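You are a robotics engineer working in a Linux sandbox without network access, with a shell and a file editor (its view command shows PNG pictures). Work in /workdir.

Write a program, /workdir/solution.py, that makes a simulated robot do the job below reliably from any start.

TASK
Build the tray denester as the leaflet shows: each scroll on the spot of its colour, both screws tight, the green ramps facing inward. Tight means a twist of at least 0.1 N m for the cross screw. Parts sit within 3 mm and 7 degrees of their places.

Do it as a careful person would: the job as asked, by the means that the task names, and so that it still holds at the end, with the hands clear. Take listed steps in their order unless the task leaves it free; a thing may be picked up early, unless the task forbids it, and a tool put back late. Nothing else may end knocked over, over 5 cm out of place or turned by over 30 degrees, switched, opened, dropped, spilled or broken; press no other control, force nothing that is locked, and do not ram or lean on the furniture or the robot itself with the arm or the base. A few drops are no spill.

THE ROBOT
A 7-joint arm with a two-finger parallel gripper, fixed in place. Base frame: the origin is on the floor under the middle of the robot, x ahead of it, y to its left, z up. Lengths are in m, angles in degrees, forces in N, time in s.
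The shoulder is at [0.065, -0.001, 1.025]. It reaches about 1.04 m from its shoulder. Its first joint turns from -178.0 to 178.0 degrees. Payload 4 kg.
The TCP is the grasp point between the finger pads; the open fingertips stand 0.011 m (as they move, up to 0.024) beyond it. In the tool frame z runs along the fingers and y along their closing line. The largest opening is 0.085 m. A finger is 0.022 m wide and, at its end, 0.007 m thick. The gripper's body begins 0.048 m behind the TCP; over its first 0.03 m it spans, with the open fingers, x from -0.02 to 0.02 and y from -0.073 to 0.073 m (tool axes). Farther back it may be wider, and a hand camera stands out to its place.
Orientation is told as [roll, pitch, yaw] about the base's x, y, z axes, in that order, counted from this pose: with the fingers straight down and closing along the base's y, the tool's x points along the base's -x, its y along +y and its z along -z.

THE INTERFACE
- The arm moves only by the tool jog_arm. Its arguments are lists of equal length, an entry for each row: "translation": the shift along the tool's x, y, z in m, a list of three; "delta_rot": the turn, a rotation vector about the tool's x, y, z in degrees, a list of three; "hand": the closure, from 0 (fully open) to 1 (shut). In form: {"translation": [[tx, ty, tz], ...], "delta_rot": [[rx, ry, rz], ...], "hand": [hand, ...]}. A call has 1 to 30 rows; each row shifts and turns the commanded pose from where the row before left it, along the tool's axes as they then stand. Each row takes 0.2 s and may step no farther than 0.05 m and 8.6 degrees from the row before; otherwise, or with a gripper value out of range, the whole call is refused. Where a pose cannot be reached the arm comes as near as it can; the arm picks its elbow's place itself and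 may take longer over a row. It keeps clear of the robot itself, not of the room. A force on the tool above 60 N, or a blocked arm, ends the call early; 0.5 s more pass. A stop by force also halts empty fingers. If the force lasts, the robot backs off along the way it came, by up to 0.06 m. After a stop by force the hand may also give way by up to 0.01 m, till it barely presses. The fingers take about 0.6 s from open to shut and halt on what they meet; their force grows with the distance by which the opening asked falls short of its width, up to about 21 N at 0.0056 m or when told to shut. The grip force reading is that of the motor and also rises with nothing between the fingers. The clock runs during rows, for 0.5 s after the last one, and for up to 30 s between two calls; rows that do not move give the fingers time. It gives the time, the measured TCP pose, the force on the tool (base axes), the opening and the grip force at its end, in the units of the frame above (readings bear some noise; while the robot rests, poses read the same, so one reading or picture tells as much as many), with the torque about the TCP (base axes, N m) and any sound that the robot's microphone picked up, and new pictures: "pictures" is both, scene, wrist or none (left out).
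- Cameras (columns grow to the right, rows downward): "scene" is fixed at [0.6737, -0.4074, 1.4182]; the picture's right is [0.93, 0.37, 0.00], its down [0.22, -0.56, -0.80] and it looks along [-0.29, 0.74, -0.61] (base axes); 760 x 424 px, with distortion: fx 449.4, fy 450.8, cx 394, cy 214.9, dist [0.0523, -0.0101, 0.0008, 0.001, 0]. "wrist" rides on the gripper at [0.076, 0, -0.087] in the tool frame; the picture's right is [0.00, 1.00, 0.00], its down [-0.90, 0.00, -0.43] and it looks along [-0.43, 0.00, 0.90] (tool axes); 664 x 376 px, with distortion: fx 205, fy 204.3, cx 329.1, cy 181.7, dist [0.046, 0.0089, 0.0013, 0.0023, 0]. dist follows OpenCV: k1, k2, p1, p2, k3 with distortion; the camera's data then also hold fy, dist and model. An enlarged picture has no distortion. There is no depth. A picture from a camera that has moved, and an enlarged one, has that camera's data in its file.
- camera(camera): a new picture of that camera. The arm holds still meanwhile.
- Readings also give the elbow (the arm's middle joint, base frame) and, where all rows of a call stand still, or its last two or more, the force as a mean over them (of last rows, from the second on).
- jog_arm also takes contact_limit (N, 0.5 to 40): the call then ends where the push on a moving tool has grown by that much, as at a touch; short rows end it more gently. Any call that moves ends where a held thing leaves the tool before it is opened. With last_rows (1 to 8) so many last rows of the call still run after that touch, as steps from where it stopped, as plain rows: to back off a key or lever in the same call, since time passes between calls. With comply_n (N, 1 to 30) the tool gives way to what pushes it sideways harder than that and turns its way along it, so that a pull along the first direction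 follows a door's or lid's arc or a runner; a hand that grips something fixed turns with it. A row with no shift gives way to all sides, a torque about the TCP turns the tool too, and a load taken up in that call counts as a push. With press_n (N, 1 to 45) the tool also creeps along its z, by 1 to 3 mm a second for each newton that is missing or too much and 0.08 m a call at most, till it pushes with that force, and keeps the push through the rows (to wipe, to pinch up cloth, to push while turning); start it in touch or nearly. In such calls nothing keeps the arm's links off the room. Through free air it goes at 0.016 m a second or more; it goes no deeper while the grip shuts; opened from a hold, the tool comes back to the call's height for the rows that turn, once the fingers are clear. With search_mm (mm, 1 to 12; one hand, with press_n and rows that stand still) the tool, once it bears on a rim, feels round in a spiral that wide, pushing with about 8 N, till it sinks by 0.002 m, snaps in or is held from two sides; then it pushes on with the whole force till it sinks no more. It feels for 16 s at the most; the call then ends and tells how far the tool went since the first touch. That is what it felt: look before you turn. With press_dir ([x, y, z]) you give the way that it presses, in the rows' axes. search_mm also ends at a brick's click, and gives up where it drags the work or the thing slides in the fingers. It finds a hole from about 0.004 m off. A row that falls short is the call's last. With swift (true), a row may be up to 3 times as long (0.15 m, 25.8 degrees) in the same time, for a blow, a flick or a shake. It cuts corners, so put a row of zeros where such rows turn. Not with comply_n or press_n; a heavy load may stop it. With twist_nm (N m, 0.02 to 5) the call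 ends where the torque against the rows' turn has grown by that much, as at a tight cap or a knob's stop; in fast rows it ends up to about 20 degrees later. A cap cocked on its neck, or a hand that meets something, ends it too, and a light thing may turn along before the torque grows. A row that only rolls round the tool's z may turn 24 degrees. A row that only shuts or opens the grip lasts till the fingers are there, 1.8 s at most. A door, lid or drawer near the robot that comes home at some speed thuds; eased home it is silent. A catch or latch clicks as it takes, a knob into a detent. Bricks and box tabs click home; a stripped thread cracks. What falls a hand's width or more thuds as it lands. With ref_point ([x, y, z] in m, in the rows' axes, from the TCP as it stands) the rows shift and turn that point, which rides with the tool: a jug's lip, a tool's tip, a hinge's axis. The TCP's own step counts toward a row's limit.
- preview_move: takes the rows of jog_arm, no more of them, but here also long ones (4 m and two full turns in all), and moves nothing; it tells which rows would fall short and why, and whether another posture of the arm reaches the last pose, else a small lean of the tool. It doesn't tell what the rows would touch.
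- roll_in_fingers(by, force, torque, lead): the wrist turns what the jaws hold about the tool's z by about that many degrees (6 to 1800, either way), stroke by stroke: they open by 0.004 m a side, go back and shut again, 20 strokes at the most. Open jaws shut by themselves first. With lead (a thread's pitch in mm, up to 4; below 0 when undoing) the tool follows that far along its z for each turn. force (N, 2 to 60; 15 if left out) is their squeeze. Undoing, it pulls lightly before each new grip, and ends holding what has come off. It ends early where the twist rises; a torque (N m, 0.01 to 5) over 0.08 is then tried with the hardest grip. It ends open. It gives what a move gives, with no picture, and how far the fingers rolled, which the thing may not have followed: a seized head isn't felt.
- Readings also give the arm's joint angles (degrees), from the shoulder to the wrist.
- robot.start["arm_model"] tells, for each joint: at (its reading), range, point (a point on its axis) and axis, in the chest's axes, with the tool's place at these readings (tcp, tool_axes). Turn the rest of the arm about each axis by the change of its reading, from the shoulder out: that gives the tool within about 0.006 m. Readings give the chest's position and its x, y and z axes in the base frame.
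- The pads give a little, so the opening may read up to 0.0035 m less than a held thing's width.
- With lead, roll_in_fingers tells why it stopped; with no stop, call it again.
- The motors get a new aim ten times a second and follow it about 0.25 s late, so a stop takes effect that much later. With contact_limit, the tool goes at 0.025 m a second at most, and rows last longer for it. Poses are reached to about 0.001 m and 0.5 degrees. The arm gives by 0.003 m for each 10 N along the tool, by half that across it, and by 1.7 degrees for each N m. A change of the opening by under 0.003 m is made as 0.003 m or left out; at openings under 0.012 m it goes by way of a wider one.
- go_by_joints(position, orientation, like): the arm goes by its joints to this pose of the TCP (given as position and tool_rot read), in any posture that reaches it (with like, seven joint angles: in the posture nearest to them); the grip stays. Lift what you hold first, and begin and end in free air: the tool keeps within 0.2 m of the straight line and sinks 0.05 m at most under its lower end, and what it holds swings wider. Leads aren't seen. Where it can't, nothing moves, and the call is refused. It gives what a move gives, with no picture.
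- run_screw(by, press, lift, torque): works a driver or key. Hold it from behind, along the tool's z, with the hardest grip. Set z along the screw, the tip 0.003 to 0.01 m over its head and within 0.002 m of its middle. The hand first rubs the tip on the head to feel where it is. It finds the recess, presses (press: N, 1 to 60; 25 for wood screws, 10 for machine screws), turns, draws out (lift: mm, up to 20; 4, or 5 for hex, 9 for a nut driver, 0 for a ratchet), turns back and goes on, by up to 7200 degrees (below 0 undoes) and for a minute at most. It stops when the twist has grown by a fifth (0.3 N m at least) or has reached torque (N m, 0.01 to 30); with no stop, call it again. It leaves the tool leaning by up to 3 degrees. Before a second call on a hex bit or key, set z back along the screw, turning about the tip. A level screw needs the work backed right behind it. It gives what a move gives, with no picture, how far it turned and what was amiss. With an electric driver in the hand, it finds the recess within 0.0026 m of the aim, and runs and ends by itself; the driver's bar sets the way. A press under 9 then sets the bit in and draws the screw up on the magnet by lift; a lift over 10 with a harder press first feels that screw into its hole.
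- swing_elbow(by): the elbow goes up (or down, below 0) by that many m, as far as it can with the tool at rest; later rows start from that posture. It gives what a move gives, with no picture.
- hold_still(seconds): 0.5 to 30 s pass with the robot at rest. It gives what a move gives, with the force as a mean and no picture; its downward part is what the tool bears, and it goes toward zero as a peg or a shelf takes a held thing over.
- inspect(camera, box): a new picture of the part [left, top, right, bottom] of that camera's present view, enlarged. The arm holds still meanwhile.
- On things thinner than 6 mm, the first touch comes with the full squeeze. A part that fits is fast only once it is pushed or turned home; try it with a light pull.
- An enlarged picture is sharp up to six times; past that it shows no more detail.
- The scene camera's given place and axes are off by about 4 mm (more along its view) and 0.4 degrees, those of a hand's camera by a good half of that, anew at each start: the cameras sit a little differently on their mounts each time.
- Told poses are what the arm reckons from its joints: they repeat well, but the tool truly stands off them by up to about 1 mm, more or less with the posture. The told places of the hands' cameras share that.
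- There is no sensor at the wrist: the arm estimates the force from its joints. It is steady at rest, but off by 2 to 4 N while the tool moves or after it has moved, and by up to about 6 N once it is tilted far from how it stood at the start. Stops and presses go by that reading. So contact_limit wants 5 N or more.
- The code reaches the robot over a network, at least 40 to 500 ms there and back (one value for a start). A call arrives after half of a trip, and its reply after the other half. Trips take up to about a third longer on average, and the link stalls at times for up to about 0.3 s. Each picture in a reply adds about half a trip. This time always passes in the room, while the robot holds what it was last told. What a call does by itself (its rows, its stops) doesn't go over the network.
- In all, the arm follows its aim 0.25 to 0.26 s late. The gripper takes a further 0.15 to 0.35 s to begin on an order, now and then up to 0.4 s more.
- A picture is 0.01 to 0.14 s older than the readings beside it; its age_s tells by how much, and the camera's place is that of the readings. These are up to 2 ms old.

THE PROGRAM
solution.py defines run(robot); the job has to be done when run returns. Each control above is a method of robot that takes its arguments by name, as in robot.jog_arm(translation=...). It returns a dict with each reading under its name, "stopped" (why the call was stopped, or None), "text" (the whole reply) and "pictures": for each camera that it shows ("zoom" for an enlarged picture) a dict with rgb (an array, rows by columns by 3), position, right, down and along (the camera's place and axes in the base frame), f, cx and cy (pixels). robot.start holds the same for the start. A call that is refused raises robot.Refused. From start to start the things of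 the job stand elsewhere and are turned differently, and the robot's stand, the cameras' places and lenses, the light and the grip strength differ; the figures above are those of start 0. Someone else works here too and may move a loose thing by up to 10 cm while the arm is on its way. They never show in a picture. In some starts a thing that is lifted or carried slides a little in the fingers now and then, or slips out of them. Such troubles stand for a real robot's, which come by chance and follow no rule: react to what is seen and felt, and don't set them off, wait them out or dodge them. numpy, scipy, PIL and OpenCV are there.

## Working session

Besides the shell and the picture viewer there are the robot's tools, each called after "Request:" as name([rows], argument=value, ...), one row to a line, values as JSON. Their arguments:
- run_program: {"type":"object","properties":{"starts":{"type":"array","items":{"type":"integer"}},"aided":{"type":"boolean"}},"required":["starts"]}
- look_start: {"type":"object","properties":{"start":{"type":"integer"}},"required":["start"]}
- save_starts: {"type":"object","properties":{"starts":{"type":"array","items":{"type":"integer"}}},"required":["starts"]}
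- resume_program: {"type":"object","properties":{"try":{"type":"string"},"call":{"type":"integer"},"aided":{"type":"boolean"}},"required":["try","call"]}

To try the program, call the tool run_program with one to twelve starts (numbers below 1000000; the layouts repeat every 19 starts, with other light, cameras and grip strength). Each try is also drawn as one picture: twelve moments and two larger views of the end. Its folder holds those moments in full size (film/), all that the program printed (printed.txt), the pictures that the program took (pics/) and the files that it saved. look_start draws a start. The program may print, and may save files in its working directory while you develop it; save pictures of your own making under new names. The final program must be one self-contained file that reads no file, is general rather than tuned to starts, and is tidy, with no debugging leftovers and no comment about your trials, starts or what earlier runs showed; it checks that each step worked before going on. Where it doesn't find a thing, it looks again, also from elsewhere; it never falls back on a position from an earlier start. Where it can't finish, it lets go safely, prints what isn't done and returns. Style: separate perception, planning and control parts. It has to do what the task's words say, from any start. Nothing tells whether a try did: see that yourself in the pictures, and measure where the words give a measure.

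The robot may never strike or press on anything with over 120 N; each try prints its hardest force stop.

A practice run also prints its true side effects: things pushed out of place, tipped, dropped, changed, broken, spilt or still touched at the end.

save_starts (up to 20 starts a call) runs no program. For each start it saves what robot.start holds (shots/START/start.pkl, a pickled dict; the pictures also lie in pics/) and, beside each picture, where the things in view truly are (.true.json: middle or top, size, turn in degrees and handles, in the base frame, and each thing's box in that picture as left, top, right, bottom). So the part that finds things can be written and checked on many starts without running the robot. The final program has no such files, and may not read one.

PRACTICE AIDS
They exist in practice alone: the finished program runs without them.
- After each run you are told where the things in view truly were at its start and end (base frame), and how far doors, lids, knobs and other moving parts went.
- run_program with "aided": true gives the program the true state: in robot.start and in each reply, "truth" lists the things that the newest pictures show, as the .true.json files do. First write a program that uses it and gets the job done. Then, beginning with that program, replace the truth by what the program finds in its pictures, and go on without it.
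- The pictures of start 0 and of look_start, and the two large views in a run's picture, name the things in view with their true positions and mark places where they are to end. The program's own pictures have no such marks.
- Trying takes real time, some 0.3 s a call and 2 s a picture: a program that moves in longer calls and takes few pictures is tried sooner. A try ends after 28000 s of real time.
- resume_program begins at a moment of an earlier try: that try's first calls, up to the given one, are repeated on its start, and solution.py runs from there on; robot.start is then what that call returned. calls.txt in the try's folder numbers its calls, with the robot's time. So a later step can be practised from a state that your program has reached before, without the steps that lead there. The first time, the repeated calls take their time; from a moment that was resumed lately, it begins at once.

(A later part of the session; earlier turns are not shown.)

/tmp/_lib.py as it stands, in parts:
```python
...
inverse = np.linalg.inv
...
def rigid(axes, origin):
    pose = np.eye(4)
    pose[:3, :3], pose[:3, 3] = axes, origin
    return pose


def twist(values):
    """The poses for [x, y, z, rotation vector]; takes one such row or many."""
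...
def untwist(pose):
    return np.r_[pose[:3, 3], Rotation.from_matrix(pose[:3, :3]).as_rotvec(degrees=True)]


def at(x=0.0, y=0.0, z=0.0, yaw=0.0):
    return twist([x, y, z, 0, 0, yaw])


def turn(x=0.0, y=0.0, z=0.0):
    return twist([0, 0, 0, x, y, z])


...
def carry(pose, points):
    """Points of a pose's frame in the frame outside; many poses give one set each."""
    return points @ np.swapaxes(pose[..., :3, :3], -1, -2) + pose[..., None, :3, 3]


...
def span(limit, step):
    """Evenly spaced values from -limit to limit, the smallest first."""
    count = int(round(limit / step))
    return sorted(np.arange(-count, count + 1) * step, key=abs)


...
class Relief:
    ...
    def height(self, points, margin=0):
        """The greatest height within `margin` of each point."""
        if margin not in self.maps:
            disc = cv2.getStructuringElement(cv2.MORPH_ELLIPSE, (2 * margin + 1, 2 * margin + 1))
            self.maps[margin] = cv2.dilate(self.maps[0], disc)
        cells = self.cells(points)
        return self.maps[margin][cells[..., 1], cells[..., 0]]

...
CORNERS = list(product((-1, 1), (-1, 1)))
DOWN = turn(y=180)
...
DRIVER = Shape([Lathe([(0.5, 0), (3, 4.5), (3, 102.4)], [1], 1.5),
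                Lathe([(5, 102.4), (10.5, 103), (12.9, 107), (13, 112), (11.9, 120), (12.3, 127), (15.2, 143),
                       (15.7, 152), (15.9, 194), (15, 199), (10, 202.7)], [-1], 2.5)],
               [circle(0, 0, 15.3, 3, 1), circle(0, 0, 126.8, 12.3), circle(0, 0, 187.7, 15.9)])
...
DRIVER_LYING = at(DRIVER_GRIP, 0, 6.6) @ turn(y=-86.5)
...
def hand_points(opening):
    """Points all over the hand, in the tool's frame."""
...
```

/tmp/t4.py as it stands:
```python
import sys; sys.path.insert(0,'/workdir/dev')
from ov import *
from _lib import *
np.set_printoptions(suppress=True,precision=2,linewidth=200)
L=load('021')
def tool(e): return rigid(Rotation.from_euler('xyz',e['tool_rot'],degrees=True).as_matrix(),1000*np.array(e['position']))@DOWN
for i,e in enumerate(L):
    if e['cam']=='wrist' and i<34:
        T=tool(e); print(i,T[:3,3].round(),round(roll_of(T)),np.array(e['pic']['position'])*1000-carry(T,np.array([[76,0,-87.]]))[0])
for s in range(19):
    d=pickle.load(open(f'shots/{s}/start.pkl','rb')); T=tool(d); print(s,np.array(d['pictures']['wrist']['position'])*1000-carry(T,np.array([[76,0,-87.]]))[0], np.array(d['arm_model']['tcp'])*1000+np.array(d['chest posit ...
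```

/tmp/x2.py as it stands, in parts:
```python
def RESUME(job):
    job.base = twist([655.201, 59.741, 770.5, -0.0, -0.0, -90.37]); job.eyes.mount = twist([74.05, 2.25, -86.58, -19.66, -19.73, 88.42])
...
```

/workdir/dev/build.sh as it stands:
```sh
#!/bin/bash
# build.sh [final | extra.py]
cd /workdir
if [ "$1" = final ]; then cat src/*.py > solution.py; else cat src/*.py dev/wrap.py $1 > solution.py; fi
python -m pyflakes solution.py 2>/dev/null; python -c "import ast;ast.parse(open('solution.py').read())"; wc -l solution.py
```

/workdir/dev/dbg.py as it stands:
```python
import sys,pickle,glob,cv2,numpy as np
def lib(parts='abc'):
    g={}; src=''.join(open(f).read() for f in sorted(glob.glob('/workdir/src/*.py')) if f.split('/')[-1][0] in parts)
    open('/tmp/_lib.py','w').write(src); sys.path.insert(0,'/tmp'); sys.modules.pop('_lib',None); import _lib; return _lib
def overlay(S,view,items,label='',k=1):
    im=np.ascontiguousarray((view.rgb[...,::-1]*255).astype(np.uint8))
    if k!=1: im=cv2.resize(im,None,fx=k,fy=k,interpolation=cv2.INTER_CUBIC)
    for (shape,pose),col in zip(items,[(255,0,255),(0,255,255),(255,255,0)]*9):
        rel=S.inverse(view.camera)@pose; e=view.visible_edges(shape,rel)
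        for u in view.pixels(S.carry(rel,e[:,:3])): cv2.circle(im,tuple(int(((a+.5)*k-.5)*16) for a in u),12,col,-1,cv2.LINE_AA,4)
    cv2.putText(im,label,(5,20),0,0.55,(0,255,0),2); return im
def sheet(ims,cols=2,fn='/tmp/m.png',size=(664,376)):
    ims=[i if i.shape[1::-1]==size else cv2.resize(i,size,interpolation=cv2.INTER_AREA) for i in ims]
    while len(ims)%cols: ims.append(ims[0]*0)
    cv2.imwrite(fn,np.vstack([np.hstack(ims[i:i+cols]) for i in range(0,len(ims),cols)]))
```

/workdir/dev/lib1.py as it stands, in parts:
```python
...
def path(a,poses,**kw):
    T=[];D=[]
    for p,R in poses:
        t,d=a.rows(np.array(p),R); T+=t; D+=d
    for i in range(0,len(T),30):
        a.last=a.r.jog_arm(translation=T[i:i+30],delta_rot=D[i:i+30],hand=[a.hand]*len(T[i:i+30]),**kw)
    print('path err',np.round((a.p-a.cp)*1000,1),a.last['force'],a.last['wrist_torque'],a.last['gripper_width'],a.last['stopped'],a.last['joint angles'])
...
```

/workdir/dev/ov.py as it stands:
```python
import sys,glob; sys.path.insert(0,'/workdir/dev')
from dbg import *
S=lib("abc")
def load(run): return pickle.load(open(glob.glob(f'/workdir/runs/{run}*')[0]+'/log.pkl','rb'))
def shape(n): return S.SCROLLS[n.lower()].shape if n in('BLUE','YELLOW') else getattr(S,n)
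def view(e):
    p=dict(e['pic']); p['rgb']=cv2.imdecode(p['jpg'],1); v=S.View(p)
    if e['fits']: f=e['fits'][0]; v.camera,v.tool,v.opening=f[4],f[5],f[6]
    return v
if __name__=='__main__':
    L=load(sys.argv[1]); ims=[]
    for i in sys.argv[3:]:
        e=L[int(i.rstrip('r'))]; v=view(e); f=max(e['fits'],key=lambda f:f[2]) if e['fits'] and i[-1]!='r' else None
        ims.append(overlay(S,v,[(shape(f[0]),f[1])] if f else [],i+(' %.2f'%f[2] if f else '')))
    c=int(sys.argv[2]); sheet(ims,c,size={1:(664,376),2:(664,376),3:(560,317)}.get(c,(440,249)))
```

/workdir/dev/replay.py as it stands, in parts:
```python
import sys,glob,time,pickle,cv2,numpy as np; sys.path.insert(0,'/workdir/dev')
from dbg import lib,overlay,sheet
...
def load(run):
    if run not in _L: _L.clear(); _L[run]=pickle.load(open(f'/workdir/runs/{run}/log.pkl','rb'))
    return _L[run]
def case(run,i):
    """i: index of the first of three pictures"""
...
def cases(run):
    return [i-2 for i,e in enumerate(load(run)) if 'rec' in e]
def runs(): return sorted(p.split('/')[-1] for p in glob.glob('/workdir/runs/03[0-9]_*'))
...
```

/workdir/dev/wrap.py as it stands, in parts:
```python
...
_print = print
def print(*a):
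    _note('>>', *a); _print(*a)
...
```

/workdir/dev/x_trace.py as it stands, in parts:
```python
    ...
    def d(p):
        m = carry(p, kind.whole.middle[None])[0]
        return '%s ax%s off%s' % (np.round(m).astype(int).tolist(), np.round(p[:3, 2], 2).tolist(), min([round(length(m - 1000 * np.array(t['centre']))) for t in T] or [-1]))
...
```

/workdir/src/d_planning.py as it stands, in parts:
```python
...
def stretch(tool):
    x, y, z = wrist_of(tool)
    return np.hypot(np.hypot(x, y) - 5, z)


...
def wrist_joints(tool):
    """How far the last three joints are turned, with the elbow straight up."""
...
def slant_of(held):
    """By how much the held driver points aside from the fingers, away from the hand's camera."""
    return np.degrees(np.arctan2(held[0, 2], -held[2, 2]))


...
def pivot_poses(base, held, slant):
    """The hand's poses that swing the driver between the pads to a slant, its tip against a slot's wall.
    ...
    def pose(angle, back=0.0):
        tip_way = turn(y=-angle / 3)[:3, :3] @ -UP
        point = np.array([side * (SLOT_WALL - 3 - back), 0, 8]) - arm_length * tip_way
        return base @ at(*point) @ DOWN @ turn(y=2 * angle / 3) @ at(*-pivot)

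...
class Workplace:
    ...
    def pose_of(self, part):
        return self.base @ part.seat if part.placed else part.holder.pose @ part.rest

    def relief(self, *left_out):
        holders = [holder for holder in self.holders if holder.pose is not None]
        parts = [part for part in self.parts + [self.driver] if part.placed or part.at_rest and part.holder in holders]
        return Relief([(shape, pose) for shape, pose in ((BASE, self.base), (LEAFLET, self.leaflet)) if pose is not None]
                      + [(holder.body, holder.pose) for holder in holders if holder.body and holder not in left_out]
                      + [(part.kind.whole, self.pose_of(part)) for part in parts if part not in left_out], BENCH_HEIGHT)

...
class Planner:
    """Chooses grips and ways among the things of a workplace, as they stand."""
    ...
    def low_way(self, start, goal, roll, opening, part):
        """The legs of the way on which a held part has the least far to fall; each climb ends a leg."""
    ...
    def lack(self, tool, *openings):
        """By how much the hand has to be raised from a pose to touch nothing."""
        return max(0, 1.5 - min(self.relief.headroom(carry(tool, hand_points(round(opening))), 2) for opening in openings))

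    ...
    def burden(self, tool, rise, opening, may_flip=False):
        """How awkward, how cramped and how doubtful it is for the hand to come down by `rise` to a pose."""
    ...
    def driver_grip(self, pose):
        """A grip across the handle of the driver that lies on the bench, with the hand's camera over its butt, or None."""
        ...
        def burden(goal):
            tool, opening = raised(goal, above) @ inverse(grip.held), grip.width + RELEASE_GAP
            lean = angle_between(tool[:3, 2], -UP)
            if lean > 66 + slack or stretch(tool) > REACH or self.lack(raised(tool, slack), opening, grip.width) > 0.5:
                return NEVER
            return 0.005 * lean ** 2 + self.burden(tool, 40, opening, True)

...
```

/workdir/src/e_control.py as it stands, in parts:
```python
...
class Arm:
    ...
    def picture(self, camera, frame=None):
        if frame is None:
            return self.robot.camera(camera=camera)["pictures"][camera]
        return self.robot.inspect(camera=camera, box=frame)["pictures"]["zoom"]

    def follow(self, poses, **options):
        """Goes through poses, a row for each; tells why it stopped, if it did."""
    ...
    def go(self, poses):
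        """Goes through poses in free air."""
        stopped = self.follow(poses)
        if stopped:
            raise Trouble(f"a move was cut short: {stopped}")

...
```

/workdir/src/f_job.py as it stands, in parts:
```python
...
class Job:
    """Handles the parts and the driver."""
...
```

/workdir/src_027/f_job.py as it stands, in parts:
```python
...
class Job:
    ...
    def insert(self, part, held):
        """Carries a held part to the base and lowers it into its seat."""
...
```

```bash
cd /workdir; cat > /tmp/t3.py <<'E'
import sys; sys.path.insert(0,'/workdir/dev')
from replay import *
def P(pos,rot): return rigid(Rotation.from_euler('xyz',rot,degrees=True).as_matrix(),pos)@DOWN
views,w,part,r,T=case('032_start58',87); L=load('032_start58'); f=L[91]['fits'][0]
tool=f[5]; part.held=inverse(tool)@f[1]; part.last_near=None
print('held',np.round(untwist(part.held),1), slant_of(part.held))
pl=Planner(w); goal=pivot_poses(w.base,part.held,0)[0]
legs=pl.low_way(tool,goal,-60,33.2,part); B=inverse(w.base)
body=carry(part.held,DRIVER.surface); hand=hand_points(33)
for leg in legs:
    print('leg',len(leg))
    for k,q in enumerate(leg):
        e=Rotation.from_matrix((q@DOWN)[:3,:3]).as_euler('xyz',degrees=True)
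        b=carry(q,body); h=carry(q,hand); hb=b[:,2]-pl.relief.height(b,2); hh=h[:,2]-pl.relief.height(h,2)
        print(k,np.round(q[:3,3]),np.round(e),'tip',np.round(carry(B@q@part.held,np.zeros((1,3)))[0]),'body %.0f hand %.0f'%(hb.min(),hh.min()),np.round(hand[hh.argmin()]),'stretch %.0f'%stretch(q), np.round(wrist_joints(q)))
views,w,part,r,T=case('032_start53',87)
pl=Planner(w,part); pose=w.pose_of(part); print(pl.driver_grip(pose)); ground=pose@inverse(DRIVER_LYING); opening=44.7
tips = np.array([(11 * i, (opening / 2 + 7) * j, 23.3) for i, j in CORNERS])
for roll,pitch in product(span(21,3),(0,12,-12)):
    hand = at(z=16.2) @ DOWN @ turn(x=roll) @ turn(y=pitch); pad = max(10, (2.5 - carry(hand, tips)[:, 2].min()) / -hand[2, 2]); tool = ground @ hand @ at(z=-pad)
    print(roll,pitch,'pad %.1f lack %.1f burden %.0f'%(pad,pl.lack(tool,opening),pl.burden(tool,40,opening)),end=' | ')
E
python /tmp/t3.py
```

```text
held [-156.1   -1.3   18.8   -0.6   93.6    0.4] 86.4306492691016
leg 49
0 [ 695. -333.  773.] [-0. -1. 62.] tip [255. 115. -14.] body 8 hand 9 [11. 24. 24.] stretch 714 [ 1. 81. 90.]
1 [ 694. -329.  773.] [ 0. -2. 66.] tip [246. 104. -11.] body 8 hand 9 [ 11. -24.  24.] stretch 714 [ 2. 81. 85.]
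2 [ 693. -325.  790.] [ 1. -3. 70.] tip [237.  92.   8.] body 25 hand 25 [ 11. -24.  24.] stretch 715 [ 3. 84. 81.]
3 [ 693. -320.  790.] [ 1. -4. 74.] tip [229.  82.  11.] body 25 hand 25 [ 11. -24.  24.] stretch 715 [ 4. 84. 77.]
4 [ 692. -314.  790.] [ 1. -5. 78.] tip [221.  72.  14.] body 24 hand 25 [ 11. -24.  24.] stretch 715 [ 4. 84. 73.]
5 [ 694. -308.  776.] [ 0. -6. 82.] tip [212.  63.   3.] body 10 hand 11 [ 11. -24.  24.] stretch 715 [ 5. 84. 69.]
6 [ 696. -302.  776.] [ 0. -7. 85.] tip [205.  57.   6.] body 9 hand 11 [ 11. -24.  24.] stretch 716 [ 6. 85. 66.]
7 [ 698. -295.  777.] [-0. -8. 89.] tip [197.  49.   9.] body 9 hand 12 [11. 24. 24.] stretch 717 [ 7. 86. 63.]
8 [ 700. -288.  777.] [-1. -9. 92.] tip [191.  41.  12.] body 9 hand 12 [11. 24. 24.] stretch 718 [ 8. 87. 59.]
9 [ 702. -281.  777.] [ -1. -10.  97.] tip [185.  31.  15.] body 9 hand 12 [11. 24. 24.] stretch 719 [ 9. 87. 55.]
10 [ 703. -274.  778.] [ -2. -11. 101.] tip [179.  21.  19.] body 9 hand 12 [11. 24. 24.] stretch 720 [10. 88. 51.]
11 [ 704. -267.  778.] [ -3. -12. 105.] tip [174.  12.  21.] body 9 hand 12 [11. 24. 24.] stretch 719 [11. 88. 48.]
12 [ 704. -260.  779.] [ -4. -12. 108.] tip [170.   3.  24.] body 9 hand 12 [11. 24. 24.] stretch 719 [12. 88. 44.]
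13 [ 704. -252.  779.] [ -6. -13. 113.] tip [167.  -8.  26.] body 9 hand 12 [11. 24. 24.] stretch 718 [13. 89. 40.]
14 [ 704. -245.  780.] [ -7. -14. 117.] tip [164. -18.  28.] body 9 hand 11 [11. 24. 24.] stretch 717 [14. 89. 36.]
15 [ 704. -237.  780.] [ -9. -14. 121.] tip [161. -27.  29.] body 8 hand 11 [11. 24. 24.] stretch 716 [15. 88. 32.]
16 [ 704. -229.  780.] [-10. -14. 125.] tip [158. -36.  30.] body 8 hand 11 [11. 24. 24.] stretch 715 [16. 88. 28.]
17 [ 705. -220.  780.] [-12. -14. 129.] tip [156. -44.  31.] body 8 hand 10 [11. 24. 24.] stretch 714 [17. 88. 24.]
18 [ 706. -212.  780.] [-14. -14. 133.] tip [155. -52.  31.] body 8 hand 9 [11. 24. 24.] stretch 714 [18. 88. 20.]
19 [ 706. -203.  780.] [-15. -14. 137.] tip [153. -59.  30.] body 9 hand 9 [11. 24. 24.] stretch 712 [19. 88. 17.]
20 [ 706. -195.  780.] [-17. -14. 141.] tip [151. -65.  30.] body 9 hand 9 [11. 24. 24.] stretch 711 [20. 88. 13.]
21 [ 706. -186.  780.] [-19. -13. 145.] tip [151. -73.  28.] body 9 hand 8 [11. 24. 24.] stretch 709 [21. 87.  9.]
22 [ 706. -177.  780.] [-21. -12. 150.] tip [151. -79.  27.] body 10 hand 8 [11. 24. 24.] stretch 708 [22. 87.  4.]
23 [ 705. -168.  780.] [-22. -12. 153.] tip [150. -85.  25.] body 11 hand 8 [11. 24. 24.] stretch 705 [23. 87.  1.]
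24 [ 704. -159.  780.] [-24. -11. 157.] tip [149. -91.  23.] body 11 hand 8 [11. 24. 24.] stretch 703 [24. 86.  3.]
25 [ 703. -150.  780.] [-26.  -9. 161.] tip [150. -96.  19.] body 12 hand 8 [11. 24. 24.] stretch 700 [25. 85.  8.]
26 [ 702. -141.  781.] [-27.  -8. 165.] tip [ 150. -101.   16.] body 14 hand 8 [11. 24. 24.] stretch 697 [26. 85. 12.]
27 [ 701. -132.  781.] [-29.  -6. 168.] tip [ 149. -105.   12.] body 15 hand 8 [11. 24. 24.] stretch 695 [27. 84. 16.]
28 [ 700. -123.  781.] [-30.  -5. 171.] tip [ 149. -108.    8.] body 16 hand 8 [11. 24. 24.] stretch 692 [28. 84. 20.]
29 [ 700. -113.  781.] [-31.  -3. 175.] tip [ 148. -109.    3.] body 17 hand 8 [11. 24. 24.] stretch 690 [29. 84. 24.]
30 [ 700. -104.  781.] [-32.  -1. 178.] tip [ 147. -110.   -2.] body 17 hand 8 [11. 24. 24.] stretch 688 [30. 83. 28.]
31 [700. -95. 785.] [ -33.    1. -179.] tip [ 147. -111.   -4.] body 21 hand 12 [-11.  24.  24.] stretch 686 [31. 83. 32.]
32 [700. -86. 788.] [ -34.    3. -175.] tip [ 147. -110.   -6.] body 22 hand 15 [-11.  24.  24.] stretch 685 [32. 83. 36.]
33 [699. -81. 798.] [ -35.    5. -174.] tip [ 146. -110.    1.] body 28 hand 21 [  7. -20.  24.] stretch 684 [32. 84. 38.]
34 [699. -76. 808.] [ -35.    6. -172.] tip [ 146. -109.    7.] body 35 hand 28 [ -7. -16.  24.] stretch 683 [33. 85. 40.]
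35 [698. -68. 810.] [ -36.    8. -170.] tip [ 144. -108.    5.] body 24 hand 29 [-11. -16.  24.] stretch 681 [34. 84. 43.]
36 [698. -59. 821.] [ -36.   11. -166.] tip [ 143. -106.    8.] body 27 hand 18 [  7. -16.  24.] stretch 679 [35. 85. 47.]
37 [697. -50. 828.] [ -37.   13. -163.] tip [ 141. -104.    8.] body 16 hand 26 [  7. -16.  24.] stretch 677 [36. 85. 51.]
38 [696. -41. 835.] [ -37.   15. -161.] tip [ 138. -101.    9.] body 21 hand 30 [-11.  24.  24.] stretch 675 [37. 85. 54.]
39 [695. -33. 837.] [ -37.   18. -158.] tip [136. -97.   4.] body 18 hand 11 [ 0. 24. 24.] stretch 673 [38. 85. 58.]
40 [695. -25. 843.] [ -37.   21. -154.] tip [134. -91.   2.] body 19 hand 13 [-11.  24.  24.] stretch 672 [39. 85. 62.]
41 [696. -17. 854.] [ -37.   24. -152.] tip [130. -86.   9.] body 27 hand 25 [-11.  24.  24.] stretch 671 [40. 86. 65.]
42 [696.  -9. 864.] [ -36.   27. -149.] tip [127. -79.  11.] body 27 hand 35 [-11.  24.  24.] stretch 671 [41. 87. 69.]
43 [696.  -1. 875.] [ -36.   29. -146.] tip [123. -74.  17.] body 28 hand 33 [ 4. 24. 24.] stretch 670 [42. 87. 71.]
44 [694.   6. 882.] [ -35.   32. -143.] tip [119. -67.  17.] body 24 hand 36 [-7. 24. 24.] stretch 668 [43. 88. 76.]
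45 [692.  14. 887.] [ -34.   35. -139.] tip [115. -61.  15.] body 16 hand 41 [-11.  26.  19.] stretch 665 [44. 88. 80.]
46 [691.  18. 898.] [ -33.   36. -138.] tip [112. -58.  23.] body 24 hand 52 [-11.  26.  19.] stretch 664 [44. 88. 81.]
47 [690.  21. 908.] [ -33.   37. -137.] tip [109. -56.  31.] body 31 hand 64 [-11.  30.  14.] stretch 664 [45. 89. 82.]
48 [688.  29. 920.] [ -31.   40. -133.] tip [104. -49.  37.] body 37 hand 78 [-11.  30.  14.] stretch 662 [46. 89. 86.]
leg 13
0 [685.  36. 921.] [ -29.   43. -129.] tip [ 98. -42.  32.] body 32 hand 79 [-11.  30.  14.] stretch 657 [47. 89. 91.]
1 [682.  43. 921.] [ -26.   46. -124.] tip [ 92. -35.  27.] body 27 hand 83 [-7. 30. 14.] stretch 653 [48. 88. 96.]
2 [680.  50. 927.] [ -23.   48. -120.] tip [ 85. -29.  29.] body 20 hand 90 [-11.  33.   7.] stretch 650 [49. 88. 99.]
3 [676.  56. 930.] [ -20.   51. -115.] tip [ 78. -22.  29.] body 13 hand 98 [-7. 33.  7.] stretch 646 [ 50.  88. 104.]
4 [672.  63. 930.] [ -16.   53. -110.] tip [ 71. -17.  25.] body 10 hand 102 [-18.  44. -15.] stretch 640 [ 51.  88. 109.]
5 [667.  69. 930.] [ -12.   54. -105.] tip [ 63. -11.  23.] body 52 hand 104 [-18.  44. -15.] stretch 634 [ 52.  87. 113.]
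6 [664.  72. 911.] [  -9.   55. -101.] tip [59. -9.  2.] body 32 hand 86 [-18.  44. -15.] stretch 629 [ 53.  86. 118.]
7 [661.  74. 892.] [ -6.  56. -98.] tip [ 56.  -6. -19.] body 11 hand 72 [-19.  50. -25.] stretch 624 [ 53.  84. 122.]
8 [655.  80. 892.] [ -0.  58. -90.] tip [ 48.  -2. -20.] body 9 hand 74 [-19. -50. -25.] stretch 617 [ 54.  84. 128.]
9 [655.  80. 911.] [ -0.  58. -90.] tip [48. -2. -1.] body 29 hand 94 [-19. -50. -25.] stretch 618 [ 54.  85. 126.]
10 [655.  80. 930.] [ -0.  58. -90.] tip [48. -2. 18.] body 48 hand 113 [-19. -50. -25.] stretch 620 [ 54.  86. 125.]
11 [655.  80. 950.] [ -0.  58. -90.] tip [48. -2. 38.] body 67 hand 132 [-19. -50. -25.] stretch 623 [ 54.  88. 123.]
12 [655.  80. 969.] [ -0.  58. -90.] tip [48. -2. 57.] body 87 hand 152 [-19. -50. -25.] stretch 626 [ 54.  89. 121.]
None
0 0 pad 10.0 lack 33.3 burden 1018 | 0 12 pad 11.6 lack 32.8 burden 75 | 0 -12 pad 11.6 lack 32.1 burden 1052 | -3 0 pad 11.1 lack 38.9 burden 1032 | -3 12 pad 13.2 lack 35.3 burden 76 | -3 -12 pad 13.2 lack 36.6 burden 1066 | 3 0 pad 11.1 lack 29.8 burden 71 | 3 12 pad 13.2 lack 28.6 burden 56 | 3 -12 pad 13.2 lack 27.4 burden 1038 | -6 0 pad 12.6 lack 40.8 burden 1047 | -6 12 pad 14.7 lack 38.5 burden 1017 | -6 -12 pad 14.7 lack 39.8 burden 1080 | 6 0 pad 12.6 lack 25.9 burden 54 | 6 12 pad 14.7 lack 25.5 burden 54 | 6 -12 pad 14.7 lack 23.3 burden 1025 | -9 0 pad 14.1 lack 42.9 burden 1062 | -9 12 pad 16.2 lack 43.2 burden 1032 | -9 -12 pad 16.2 lack 41.9 burden 1095 | 9 0 pad 14.1 lack 23.0 burden 56 | 9 12 pad 16.2 lack 22.5 burden 57 | 9 -12 pad 16.2 lack 20.2 burden 56 | -12 0 pad 15.5 lack 67.2 burden 1077 | -12 12 pad 17.7 lack 62.4 burden 1047 | -12 -12 pad 17.7 lack 66.5 burden 1110 | 12 0 pad 15.5 lack 20.2 burden 53 | 12 12 pad 17.7 lack 19.5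 burden 50 | 12 -12 pad 17.7 lack 17.2 burden 47 | -15 0 pad 17.0 lack 70.0 burden 1092 | -15 12 pad 19.2 lack 66.6 burden 1062 | -15 -12 pad 19.2 lack 69.3 burden 1126 | 15 0 pad 17.0 lack 16.5 burden 45 | 15 12 pad 19.2 lack 16.5 burden 42 | 15 -12 pad 19.2 lack 14.2 burden 39 | -18 0 pad 18.4 lack 73.0 burden 1108 | -18 12 pad 20.7 lack 70.9 burden 1077 | -18 -12 pad 20.7 lack 72.3 burden 1141 | 18 0 pad 18.4 lack 13.5 burden 37 | 18 12 pad 20.7 lack 13.5 burden 35 | 18 -12 pad 20.7 lack 11.3 burden 31 | -21 0 pad 19.9 lack 76.1 burden 1124 | -21 12 pad 22.2 lack 75.4 burden 1092 | -21 -12 pad 22.2 lack 75.4 burden 1156 | 21 0 pad 19.9 lack 10.6 burden 29 | 21 12 pad 22.2 lack 10.6 burden 29 | 21 -12 pad 22.2 lack 7.7 burden 21 | 
```

```bash
cd /workdir; grep -n -E "^(29[3-9]) " runs/032_start58/log.txt | cut -c1-260; sed -i 's/low_way(tool,goal,-60,33.2,part)/low_way(raised(tool,0.5),goal,float(sys.argv[1]),33.2,part)/' /tmp/t3.py; python - <<'E'
s=open('/tmp/t3.py').read(); s=s[:s.index("views,w,part,r,T=case('032_start53'")]; s=s.replace("part.held=inverse(tool)@f[1]","part.held=inverse(tool)@f[3]"); open('/tmp/t4.py','w').write(s)
E
python /tmp/t4.py -90 | awk 'NR<3 || NR>20' | cut -c1-130 | head -32
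```

```text
309:293 t852  open_to<close_on [695.5, -333.2, 763.7] [-0.1, -0.6, 62.2] w33.2 F [0.7, -1.6, 2.0] j [38, 25, -38, 82, -80]   
310:294 t854  go<move [695.4, -333.1, 771.3] [-0.1, -0.6, 62.2] w33.2 F [-0.6, -1.1, -0.6] j [38, 25, -38, 83, -81]   
312:296 t861  go<bring [707.6, -183.7, 779.8] [-19.2, -13.2, 146.4] w33.2 F [0.8, -1.3, -0.2] j [22, 26, -42, 91, -3]   
313:297 t866  go<bring [678.3, -56.3, 837.7] [-36.2, 15.1, -161.9] w0.0 F [2.0, -0.4, -0.7] j [5, 51, -40, 84, 57] STOP stopped in row 18: the force on the tool passed its limit at 60 N (the readings are from after the stop); the   
316:299 t870  go<move [678.1, -57.0, 878.0] [-36.1, 15.1, -162.0] w0.0 F [0.9, -1.8, 0.6] j [5, 50, -40, 87, 55]   
held [-1.563e+02  1.000e-01  1.990e+01 -1.000e-01  9.360e+01 -1.000e-01] 86.43074969322647
leg 38
18 [ 706. -212.  781.] [-14. -14. 133.] tip [156. -53.  30.] body 8 hand 10 [11. 24. 24.] stretch 714 [18. 89. 20.]
19 [ 707. -204.  780.] [-15. -14. 137.] tip [154. -59.  30.] body 8 hand 10 [11. 24. 24.] stretch 713 [19. 88. 17.]
20 [ 707. -195.  780.] [-17. -14. 141.] tip [152. -65.  29.] body 8 hand 9 [11. 24. 24.] stretch 712 [20. 88. 13.]
21 [ 707. -186.  780.] [-19. -13. 145.] tip [152. -73.  27.] body 9 hand 9 [11. 24. 24.] stretch 710 [21. 88.  9.]
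22 [ 707. -177.  780.] [-21. -12. 150.] tip [152. -79.  25.] body 9 hand 8 [11. 24. 24.] stretch 709 [22. 87.  5.]
23 [ 706. -168.  780.] [-22. -12. 153.] tip [151. -85.  23.] body 10 hand 8 [11. 24. 24.] stretch 706 [23. 87.  1.]
24 [ 705. -160.  780.] [-24. -11. 157.] tip [150. -91.  21.] body 11 hand 8 [11. 24. 24.] stretch 704 [24. 86.  3.]
25 [ 704. -151.  780.] [-25.  -9. 160.] tip [150. -96.  18.] body 12 hand 8 [11. 24. 24.] stretch 701 [25. 86.  7.]
26 [ 703. -142.  781.] [-27.  -8. 164.] tip [ 149. -100.   15.] body 13 hand 8 [11. 24. 24.] stretch 698 [26. 85. 11.]
27 [ 702. -133.  781.] [-28.  -6. 168.] tip [ 150. -104.   11.] body 14 hand 8 [11. 24. 24.] stretch 696 [27. 85. 15.]
28 [ 701. -123.  781.] [-30.  -5. 171.] tip [ 150. -107.    6.] body 15 hand 8 [11. 24. 24.] stretch 693 [28. 84. 20.]
29 [ 701. -114.  781.] [-31.  -3. 174.] tip [ 148. -109.    2.] body 16 hand 8 [11. 24. 24.] stretch 691 [29. 84. 23.]
30 [ 701. -105.  781.] [-32.  -1. 178.] tip [ 148. -110.   -3.] body 16 hand 8 [11. 24. 24.] stretch 689 [30. 84. 28.]
31 [700. -96. 784.] [ -33.    1. -179.] tip [ 148. -110.   -6.] body 19 hand 11 [-11.  24.  24.] stretch 687 [31. 84. 32.]
32 [700. -86. 788.] [ -34.    3. -175.] tip [ 148. -110.   -8.] body 20 hand 15 [-11.  24.  24.] stretch 686 [32. 84. 36.]
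33 [700. -82. 798.] [ -35.    4. -174.] tip [ 147. -110.   -0.] body 27 hand 22 [ -7. -24.  24.] stretch 685 [32. 84. 37.]
34 [700. -78. 808.] [ -35.    5. -173.] tip [ 146. -109.    7.] body 35 hand 29 [  4. -16.  24.] stretch 684 [33. 85. 38.]
35 [699. -69. 810.] [ -36.    8. -170.] tip [ 145. -108.    3.] body 24 hand 29 [-11. -16.  24.] stretch 682 [34. 85. 43.]
36 [698. -59. 820.] [ -36.   11. -166.] tip [ 144. -106.    6.] body 26 hand 19 [ 11. -16.  24.] stretch 680 [35. 85. 47.]
37 [697. -51. 828.] [ -37.   13. -164.] tip [ 141. -104.    8.] body 15 hand 26 [  7. -16.  24.] stretch 678 [36. 85. 50.]
leg 6
0 [697. -42. 835.] [ -37.   15. -161.] tip [ 139. -100.    7.] body 21 hand 30 [-11.  24.  24.] stretch 676 [37. 85. 54.]
1 [696. -34. 837.] [ -37.   18. -158.] tip [137. -96.   2.] body 17 hand 12 [ 4. 24. 24.] stretch 674 [38. 85. 58.]
2 [696. -26. 843.] [ -37.   21. -155.] tip [134. -91.   3.] body 18 hand 13 [-11.  24.  24.] stretch 673 [39. 86. 61.]
3 [697. -18. 853.] [ -37.   24. -152.] tip [132. -84.   5.] body 24 hand 24 [-11.  24.  24.] stretch 672 [40. 86. 65.]
4 [698. -11. 862.] [ -36.   26. -150.] tip [128. -78.  10.] body 27 hand 33 [-11.  24.  24.] stretch 673 [41. 87. 67.]
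5 [699.  -4. 875.] [ -36.   28. -147.] tip [124. -71.  17.] body 29 hand 34 [ 7. 24. 24.] stretch 674 [42. 88. 70.]
leg 6
0 [699.   4. 881.] [ -35.   31. -144.] tip [121. -63.  16.] body 24 hand 32 [-11.  24.  24.] stretch 673 [43. 88. 74.]
1 [700.  11. 886.] [ -34.   34. -141.] tip [116. -56.  15.] body 19 hand 37 [-11.  24.  24.] stretch 673 [44. 88. 77.]
```

```bash
cd /workdir; cat > dev/state.py <<'E'
"""state.py RUN RECPIC [HELDPIC] -> prints a RESUME function"""
import sys; sys.path.insert(0,'/workdir/dev')
from replay import *
run=sys.argv[1]; L=load(run); b,leaf,hp,ps=L[int(sys.argv[2])+2]['rec']['state']
u=lambda p:'None' if p is None else 'twist(%s)'%np.round(untwist(p),4).tolist()
mount=open(f'/workdir/runs/{run}/log.txt').read().strip().split('mount ')[-1]
print('\ndef RESUME(job):\n    w = job.workplace; w.base, w.leaflet = %s, %s; job.scout.eyes.mount = twist(%s)'%(u(b),u(leaf),mount))
print('    for h, p in zip(w.holders, [%s]): h.pose = p'%', '.join(map(u,hp)))
print('    for p, (rest, placed, near) in zip(w.parts + [w.driver], [%s]): p.rest, p.placed, p.last_near = rest, placed, near'%', '.join('(%s, %s, %s)'%(u(r),pl,'None' if n is None else 'np.array(%s)'%np.round(n,1).tolist()) for r,pl,n in ps))
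if len(sys.argv)>3: f=L[int(sys.argv[3])]['fits'][0]; print('HELD =',u(inverse(f[5])@f[3]))
E
python dev/state.py 032_start58 87 91 > /tmp/x_res.py; cat >> /tmp/x_res.py <<'E'
def _build(self):
    arm, w = self.arm, self.workplace; d = w.driver; d.held, d.last_near = HELD, None; arm.closure, arm.load = 1.0, arm.opening
    legs = Planner(w).low_way(arm.aim, pivot_poses(w.base, d.held, 0)[0], arm.roll, arm.opening, d); _print([len(l) for l in legs])
    poses = sum(legs, []); arm.go(poses[:22])
    for k in range(22, 46, 3):
        stop = arm.follow(poses[k:k + 3]); _print(k, np.round(poses[k + 2][:3, 3]), np.round(arm.pose[:3, 3]), arm.reading['force'], arm.opening, stop)
        if k > 30: arm.picture('scene', [330, 90, 620, 250])
        if stop: break
Job.build = _build
E
dev/build.sh /tmp/x_res.py
```

```text
2372 solution.py
```

Request:
resume_program(try="032_start58", call=294, aided=true)

```text
start 58: the program ran to its end; ended at 869 s after 8 calls; force stops 0; side effects: denester driver is still touched; picture: runs/033_start58/film.png
truly, at the start (base frame, m): blue scroll middle [0.486, 0.501, 0.784], turned -86.0 degrees; blue scroll middle [0.499, 0.303, 0.784], turned -86.0 degrees; yellow scroll middle [0.49, 0.435, 0.784], turned -86.0 degrees; yellow scroll middle [0.495, 0.369, 0.784], turned -86.0 degrees; guide rod middle [0.556, 0.506, 0.813], turned -86.0 degrees; guide rod middle [0.56, 0.44, 0.813], turned -86.0 degrees; guide rod middle [0.564, 0.374, 0.813], turned -86.0 degrees; guide rod middle [0.569, 0.308, 0.813], turned -86.0 degrees; bearing bar middle [0.523, -0.224, 0.772], turned -87.0 degrees; end guide middle [0.597, -0.315, 0.795], turned -87.0 degrees; bearing bar middle [0.529, -0.362, 0.772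], turned -87.0 degrees; end guide middle [0.601, -0.385, 0.795], turned -87.0 degrees; top frame middle [0.753, 0.37, 0.757], turned -105.0 degrees; cross screw middle [0.591, -0.19, 0.771], turned -87.0 degrees; cross screw middle [0.594, -0.245, 0.771], turned -87.0 degrees; parts board middle [0.527, 0.405, 0.75], turned -86.0 degrees
truly, at the end (base frame, m): blue scroll middle [0.591, 0.1, 0.794], turned -88.0 degrees; blue scroll middle [0.719, 0.02, 0.794], turned -90.0 degrees; yellow scroll middle [0.591, 0.02, 0.794], turned -90.0 degrees; yellow scroll middle [0.719, 0.1, 0.794], turned -90.0 degrees; guide rod middle [0.556, 0.506, 0.813], turned -86.0 degrees; guide rod middle [0.56, 0.44, 0.813], turned -86.0 degrees; guide rod middle [0.564, 0.374, 0.813], turned -86.0 degrees; guide rod middle [0.569, 0.308, 0.813], turned -86.0 degrees; bearing bar middle [0.72, 0.061, 0.81], turned 90.0 degrees; end guide middle [0.597, -0.315, 0.795], turned -87.0 degrees; bearing bar middle [0.591, 0.061, 0.81], turned 90.0 degrees; end guide middle [0.601, -0.385, 0.795], turned -87.0 degrees; top frame middle [0.753, 0.37, 0.757], turned -105.0 degrees; cross screw middle [0.719, 0.06, 0.812], turned 105.0 degrees; cross screw middle [0.591, 0.06, 0.812], turned 127.0 degrees; cross screwdriver middle [0.663, -0.071, 0.758], turned -173.0 degrees
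[49, 12]
22 [ 717. -158.  780.] [ 717. -158.  780.] [1.8, -1.8, 0.5] 33.2 None
25 [ 719. -130.  781.] [ 719. -129.  780.] [1.6, -1.0, -0.2] 33.2 None
28 [ 721. -102.  781.] [ 721. -102.  780.] [1.2, -0.9, 0.0] 33.2 None
31 [720. -78. 800.] [719. -79. 800.] [1.6, -2.4, 1.8] 33.5 None
Not finished: it has slipped from the fingers. Not in place: end guide, end guide, guide rod, guide rod, guide rod, guide rod, top frame. Screws not tight: 2.
real 18 s, robot 869 s, placed 8, pictures 1
```

```bash
cd /workdir; cut -c1-250 runs/033_start58/log.txt; ls runs/033_start58/pics runs/033_start58/film; python - <<'E'
import cv2,glob,numpy as np
fs=sorted(glob.glob('/workdir/runs/033_start58/pics/*.png'))[-1:]+sorted(glob.glob('/workdir/runs/033_start58/film/*.png'))[-1:]
ims=[cv2.imread(f) for f in fs]; print([i.shape for i in ims])
cv2.imwrite('/tmp/m.png',np.hstack([cv2.resize(i,(int(i.shape[1]*424/i.shape[0]),424)) for i in ims]))
E
```

```text
1 t861  go<_build [713.1, -185.2, 780.1] [-18.4, -13.3, 144.8] w33.2 F [1.8, -1.5, 0.5] j [19, 23, -39, 92, -6]   
2 t862  _build<run [717.0, -158.0, 780.0] [-23.6, -10.9, 156.8] w33.2 F [1.8, -1.8, 0.5] j [20, 23, -42, 93, 4]   
3 t864  _build<run [719.3, -129.2, 780.5] [-28.1, -6.5, 167.8] w33.2 F [1.6, -1.0, -0.2] j [17, 27, -42, 91, 16]   
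4 t865  _build<run [720.7, -101.6, 780.5] [-32.1, -1.1, 177.5] w33.2 F [1.2, -0.9, 0.0] j [14, 30, -43, 90, 27]   
5 t867  _build<run [719.4, -79.2, 800.0] [-34.7, 4.8, -173.6] w33.5 F [1.6, -2.4, 1.8] j [11, 32, -43, 90, 37]   
7 t869  _build<run [719.9, -78.5, 803.5] [-34.5, 4.9, -173.3] w0.0 F [0.8, -3.2, 2.4] j [11, 32, -43, 90, 37] STOP stopped in row 1: the held thing left the tool; the commanded pose is now the measured one  
>> Not finished: it has slipped from the fingers. Not in place: end guide, end guide, guide rod, guide rod, guide rod, guide rod, top frame. Screws not tight: 2.
base [654.966, 59.722, 770.1, 0.001, 0.001, -90.152] mount [78.412, -1.005, -92.465, -20.048, -19.633, 88.408]
runs/033_start58/film:
00_0s.png
01_30s.png
02_71s.png
03_103s.png
04_135s.png
05_172s.png
06_233s.png
07_291s.png
08_371s.png
09_505s.png
10_725s.png
11_869s.png

runs/033_start58/pics:
342_wrist.json
342_wrist.png
348_zoom.json
348_zoom.png
[(422, 760, 3), (400, 640, 3)]
```

View /tmp/m.png

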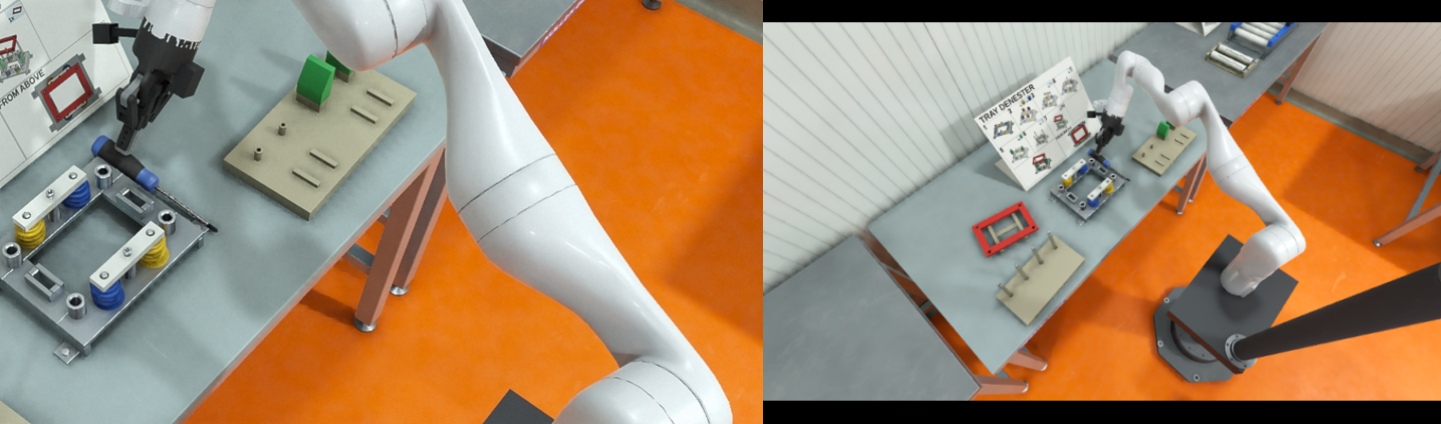

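```bash
cd /workdir; cat > /tmp/t5.py <<'E'
import sys; sys.path.insert(0,'/workdir/dev')
from replay import *
for run in runs():
    if run[:3] not in('031','032'): continue
    L=load(run); c=cases(run)
    T=[t for e in L for t in e['truth'] or [] if t['name']=='leaflet']
    if not c or not T: continue
    leaf=L[c[0]+2]['rec']['state'][1]; t=T[0]
    true=at(*1000*np.array(t['centre'][:2]),740,t['turn'] if 'turn' in t else 0)@at(y=-72.5)
    print(run,np.round(untwist(inverse(true)@leaf))[[0,1,5]], t if run.endswith('53') else '')
E
python /tmp/t5.py
```

```text
031_start40 [-78.  30. -54.] 
031_start42 [-56.  -0. -33.] 
031_start43 [-72.   6. -48.] 
031_start44 [-75.  22. -51.] 
031_start47 [-84.   2. -48.] 
031_start48 [-49.   2. -39.] 
031_start49 [-97.  35. -66.] 
031_start50 [-76.   6. -42.] 
032_start53 [-85.  18. -57.] {'name': 'leaflet', 'centre': [0.733, 0.523, 0.873], 'size': [0.42, 0.193, 0.265], 'yaw': -57.0, 'tilt': 0, 'foot_top_z': [0.74, 1.005]}
032_start54 [-60.  25. -54.] 
032_start55 [-65.  15. -48.] 
032_start56 [-85.  17. -54.] 
032_start57 [-56.  -5. -42.] 
032_start58 [-97.  75. -90.] 
032_start59 [-72.  24. -54.] 
032_start61 [-55.  11. -30.] 
032_start62 [-72.  28. -45.] 
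032_start63 [-87.  34. -51.] 
```

```bash
cd /workdir; sed -i "s/t\['turn'\] if 'turn' in t else 0/t['yaw']/" /tmp/t5.py; python /tmp/t5.py | cut -c1-50
```

```text
031_start40 [-13. -16.  -1.] 
031_start42 [-10. -18.  -2.] 
031_start43 [ -3. -25.  -2.] 
031_start44 [-10. -17.  -1.] 
031_start47 [ -4. -37.  -0.] 
031_start48 [  7. -13.   0.] 
031_start49 [ -5. -31.  -0.] 
031_start50 [-12. -28.   0.] 
032_start53 [ -0. -29.   0.] {'name': 'leaflet', '
032_start54 [ 4. -4.  1.] 
032_start55 [ -2. -14.  -1.] 
032_start56 [ -9. -29.  -2.] 
032_start57 [ 12. -22.   1.] 
032_start58 [ -2. -25.  -0.] 
032_start59 [ -4. -14.  -1.] 
032_start61 [-16.  -8.   1.] 
032_start62 [-18. -10.   1.] 
032_start63 [-26. -19.  -1.] 
```

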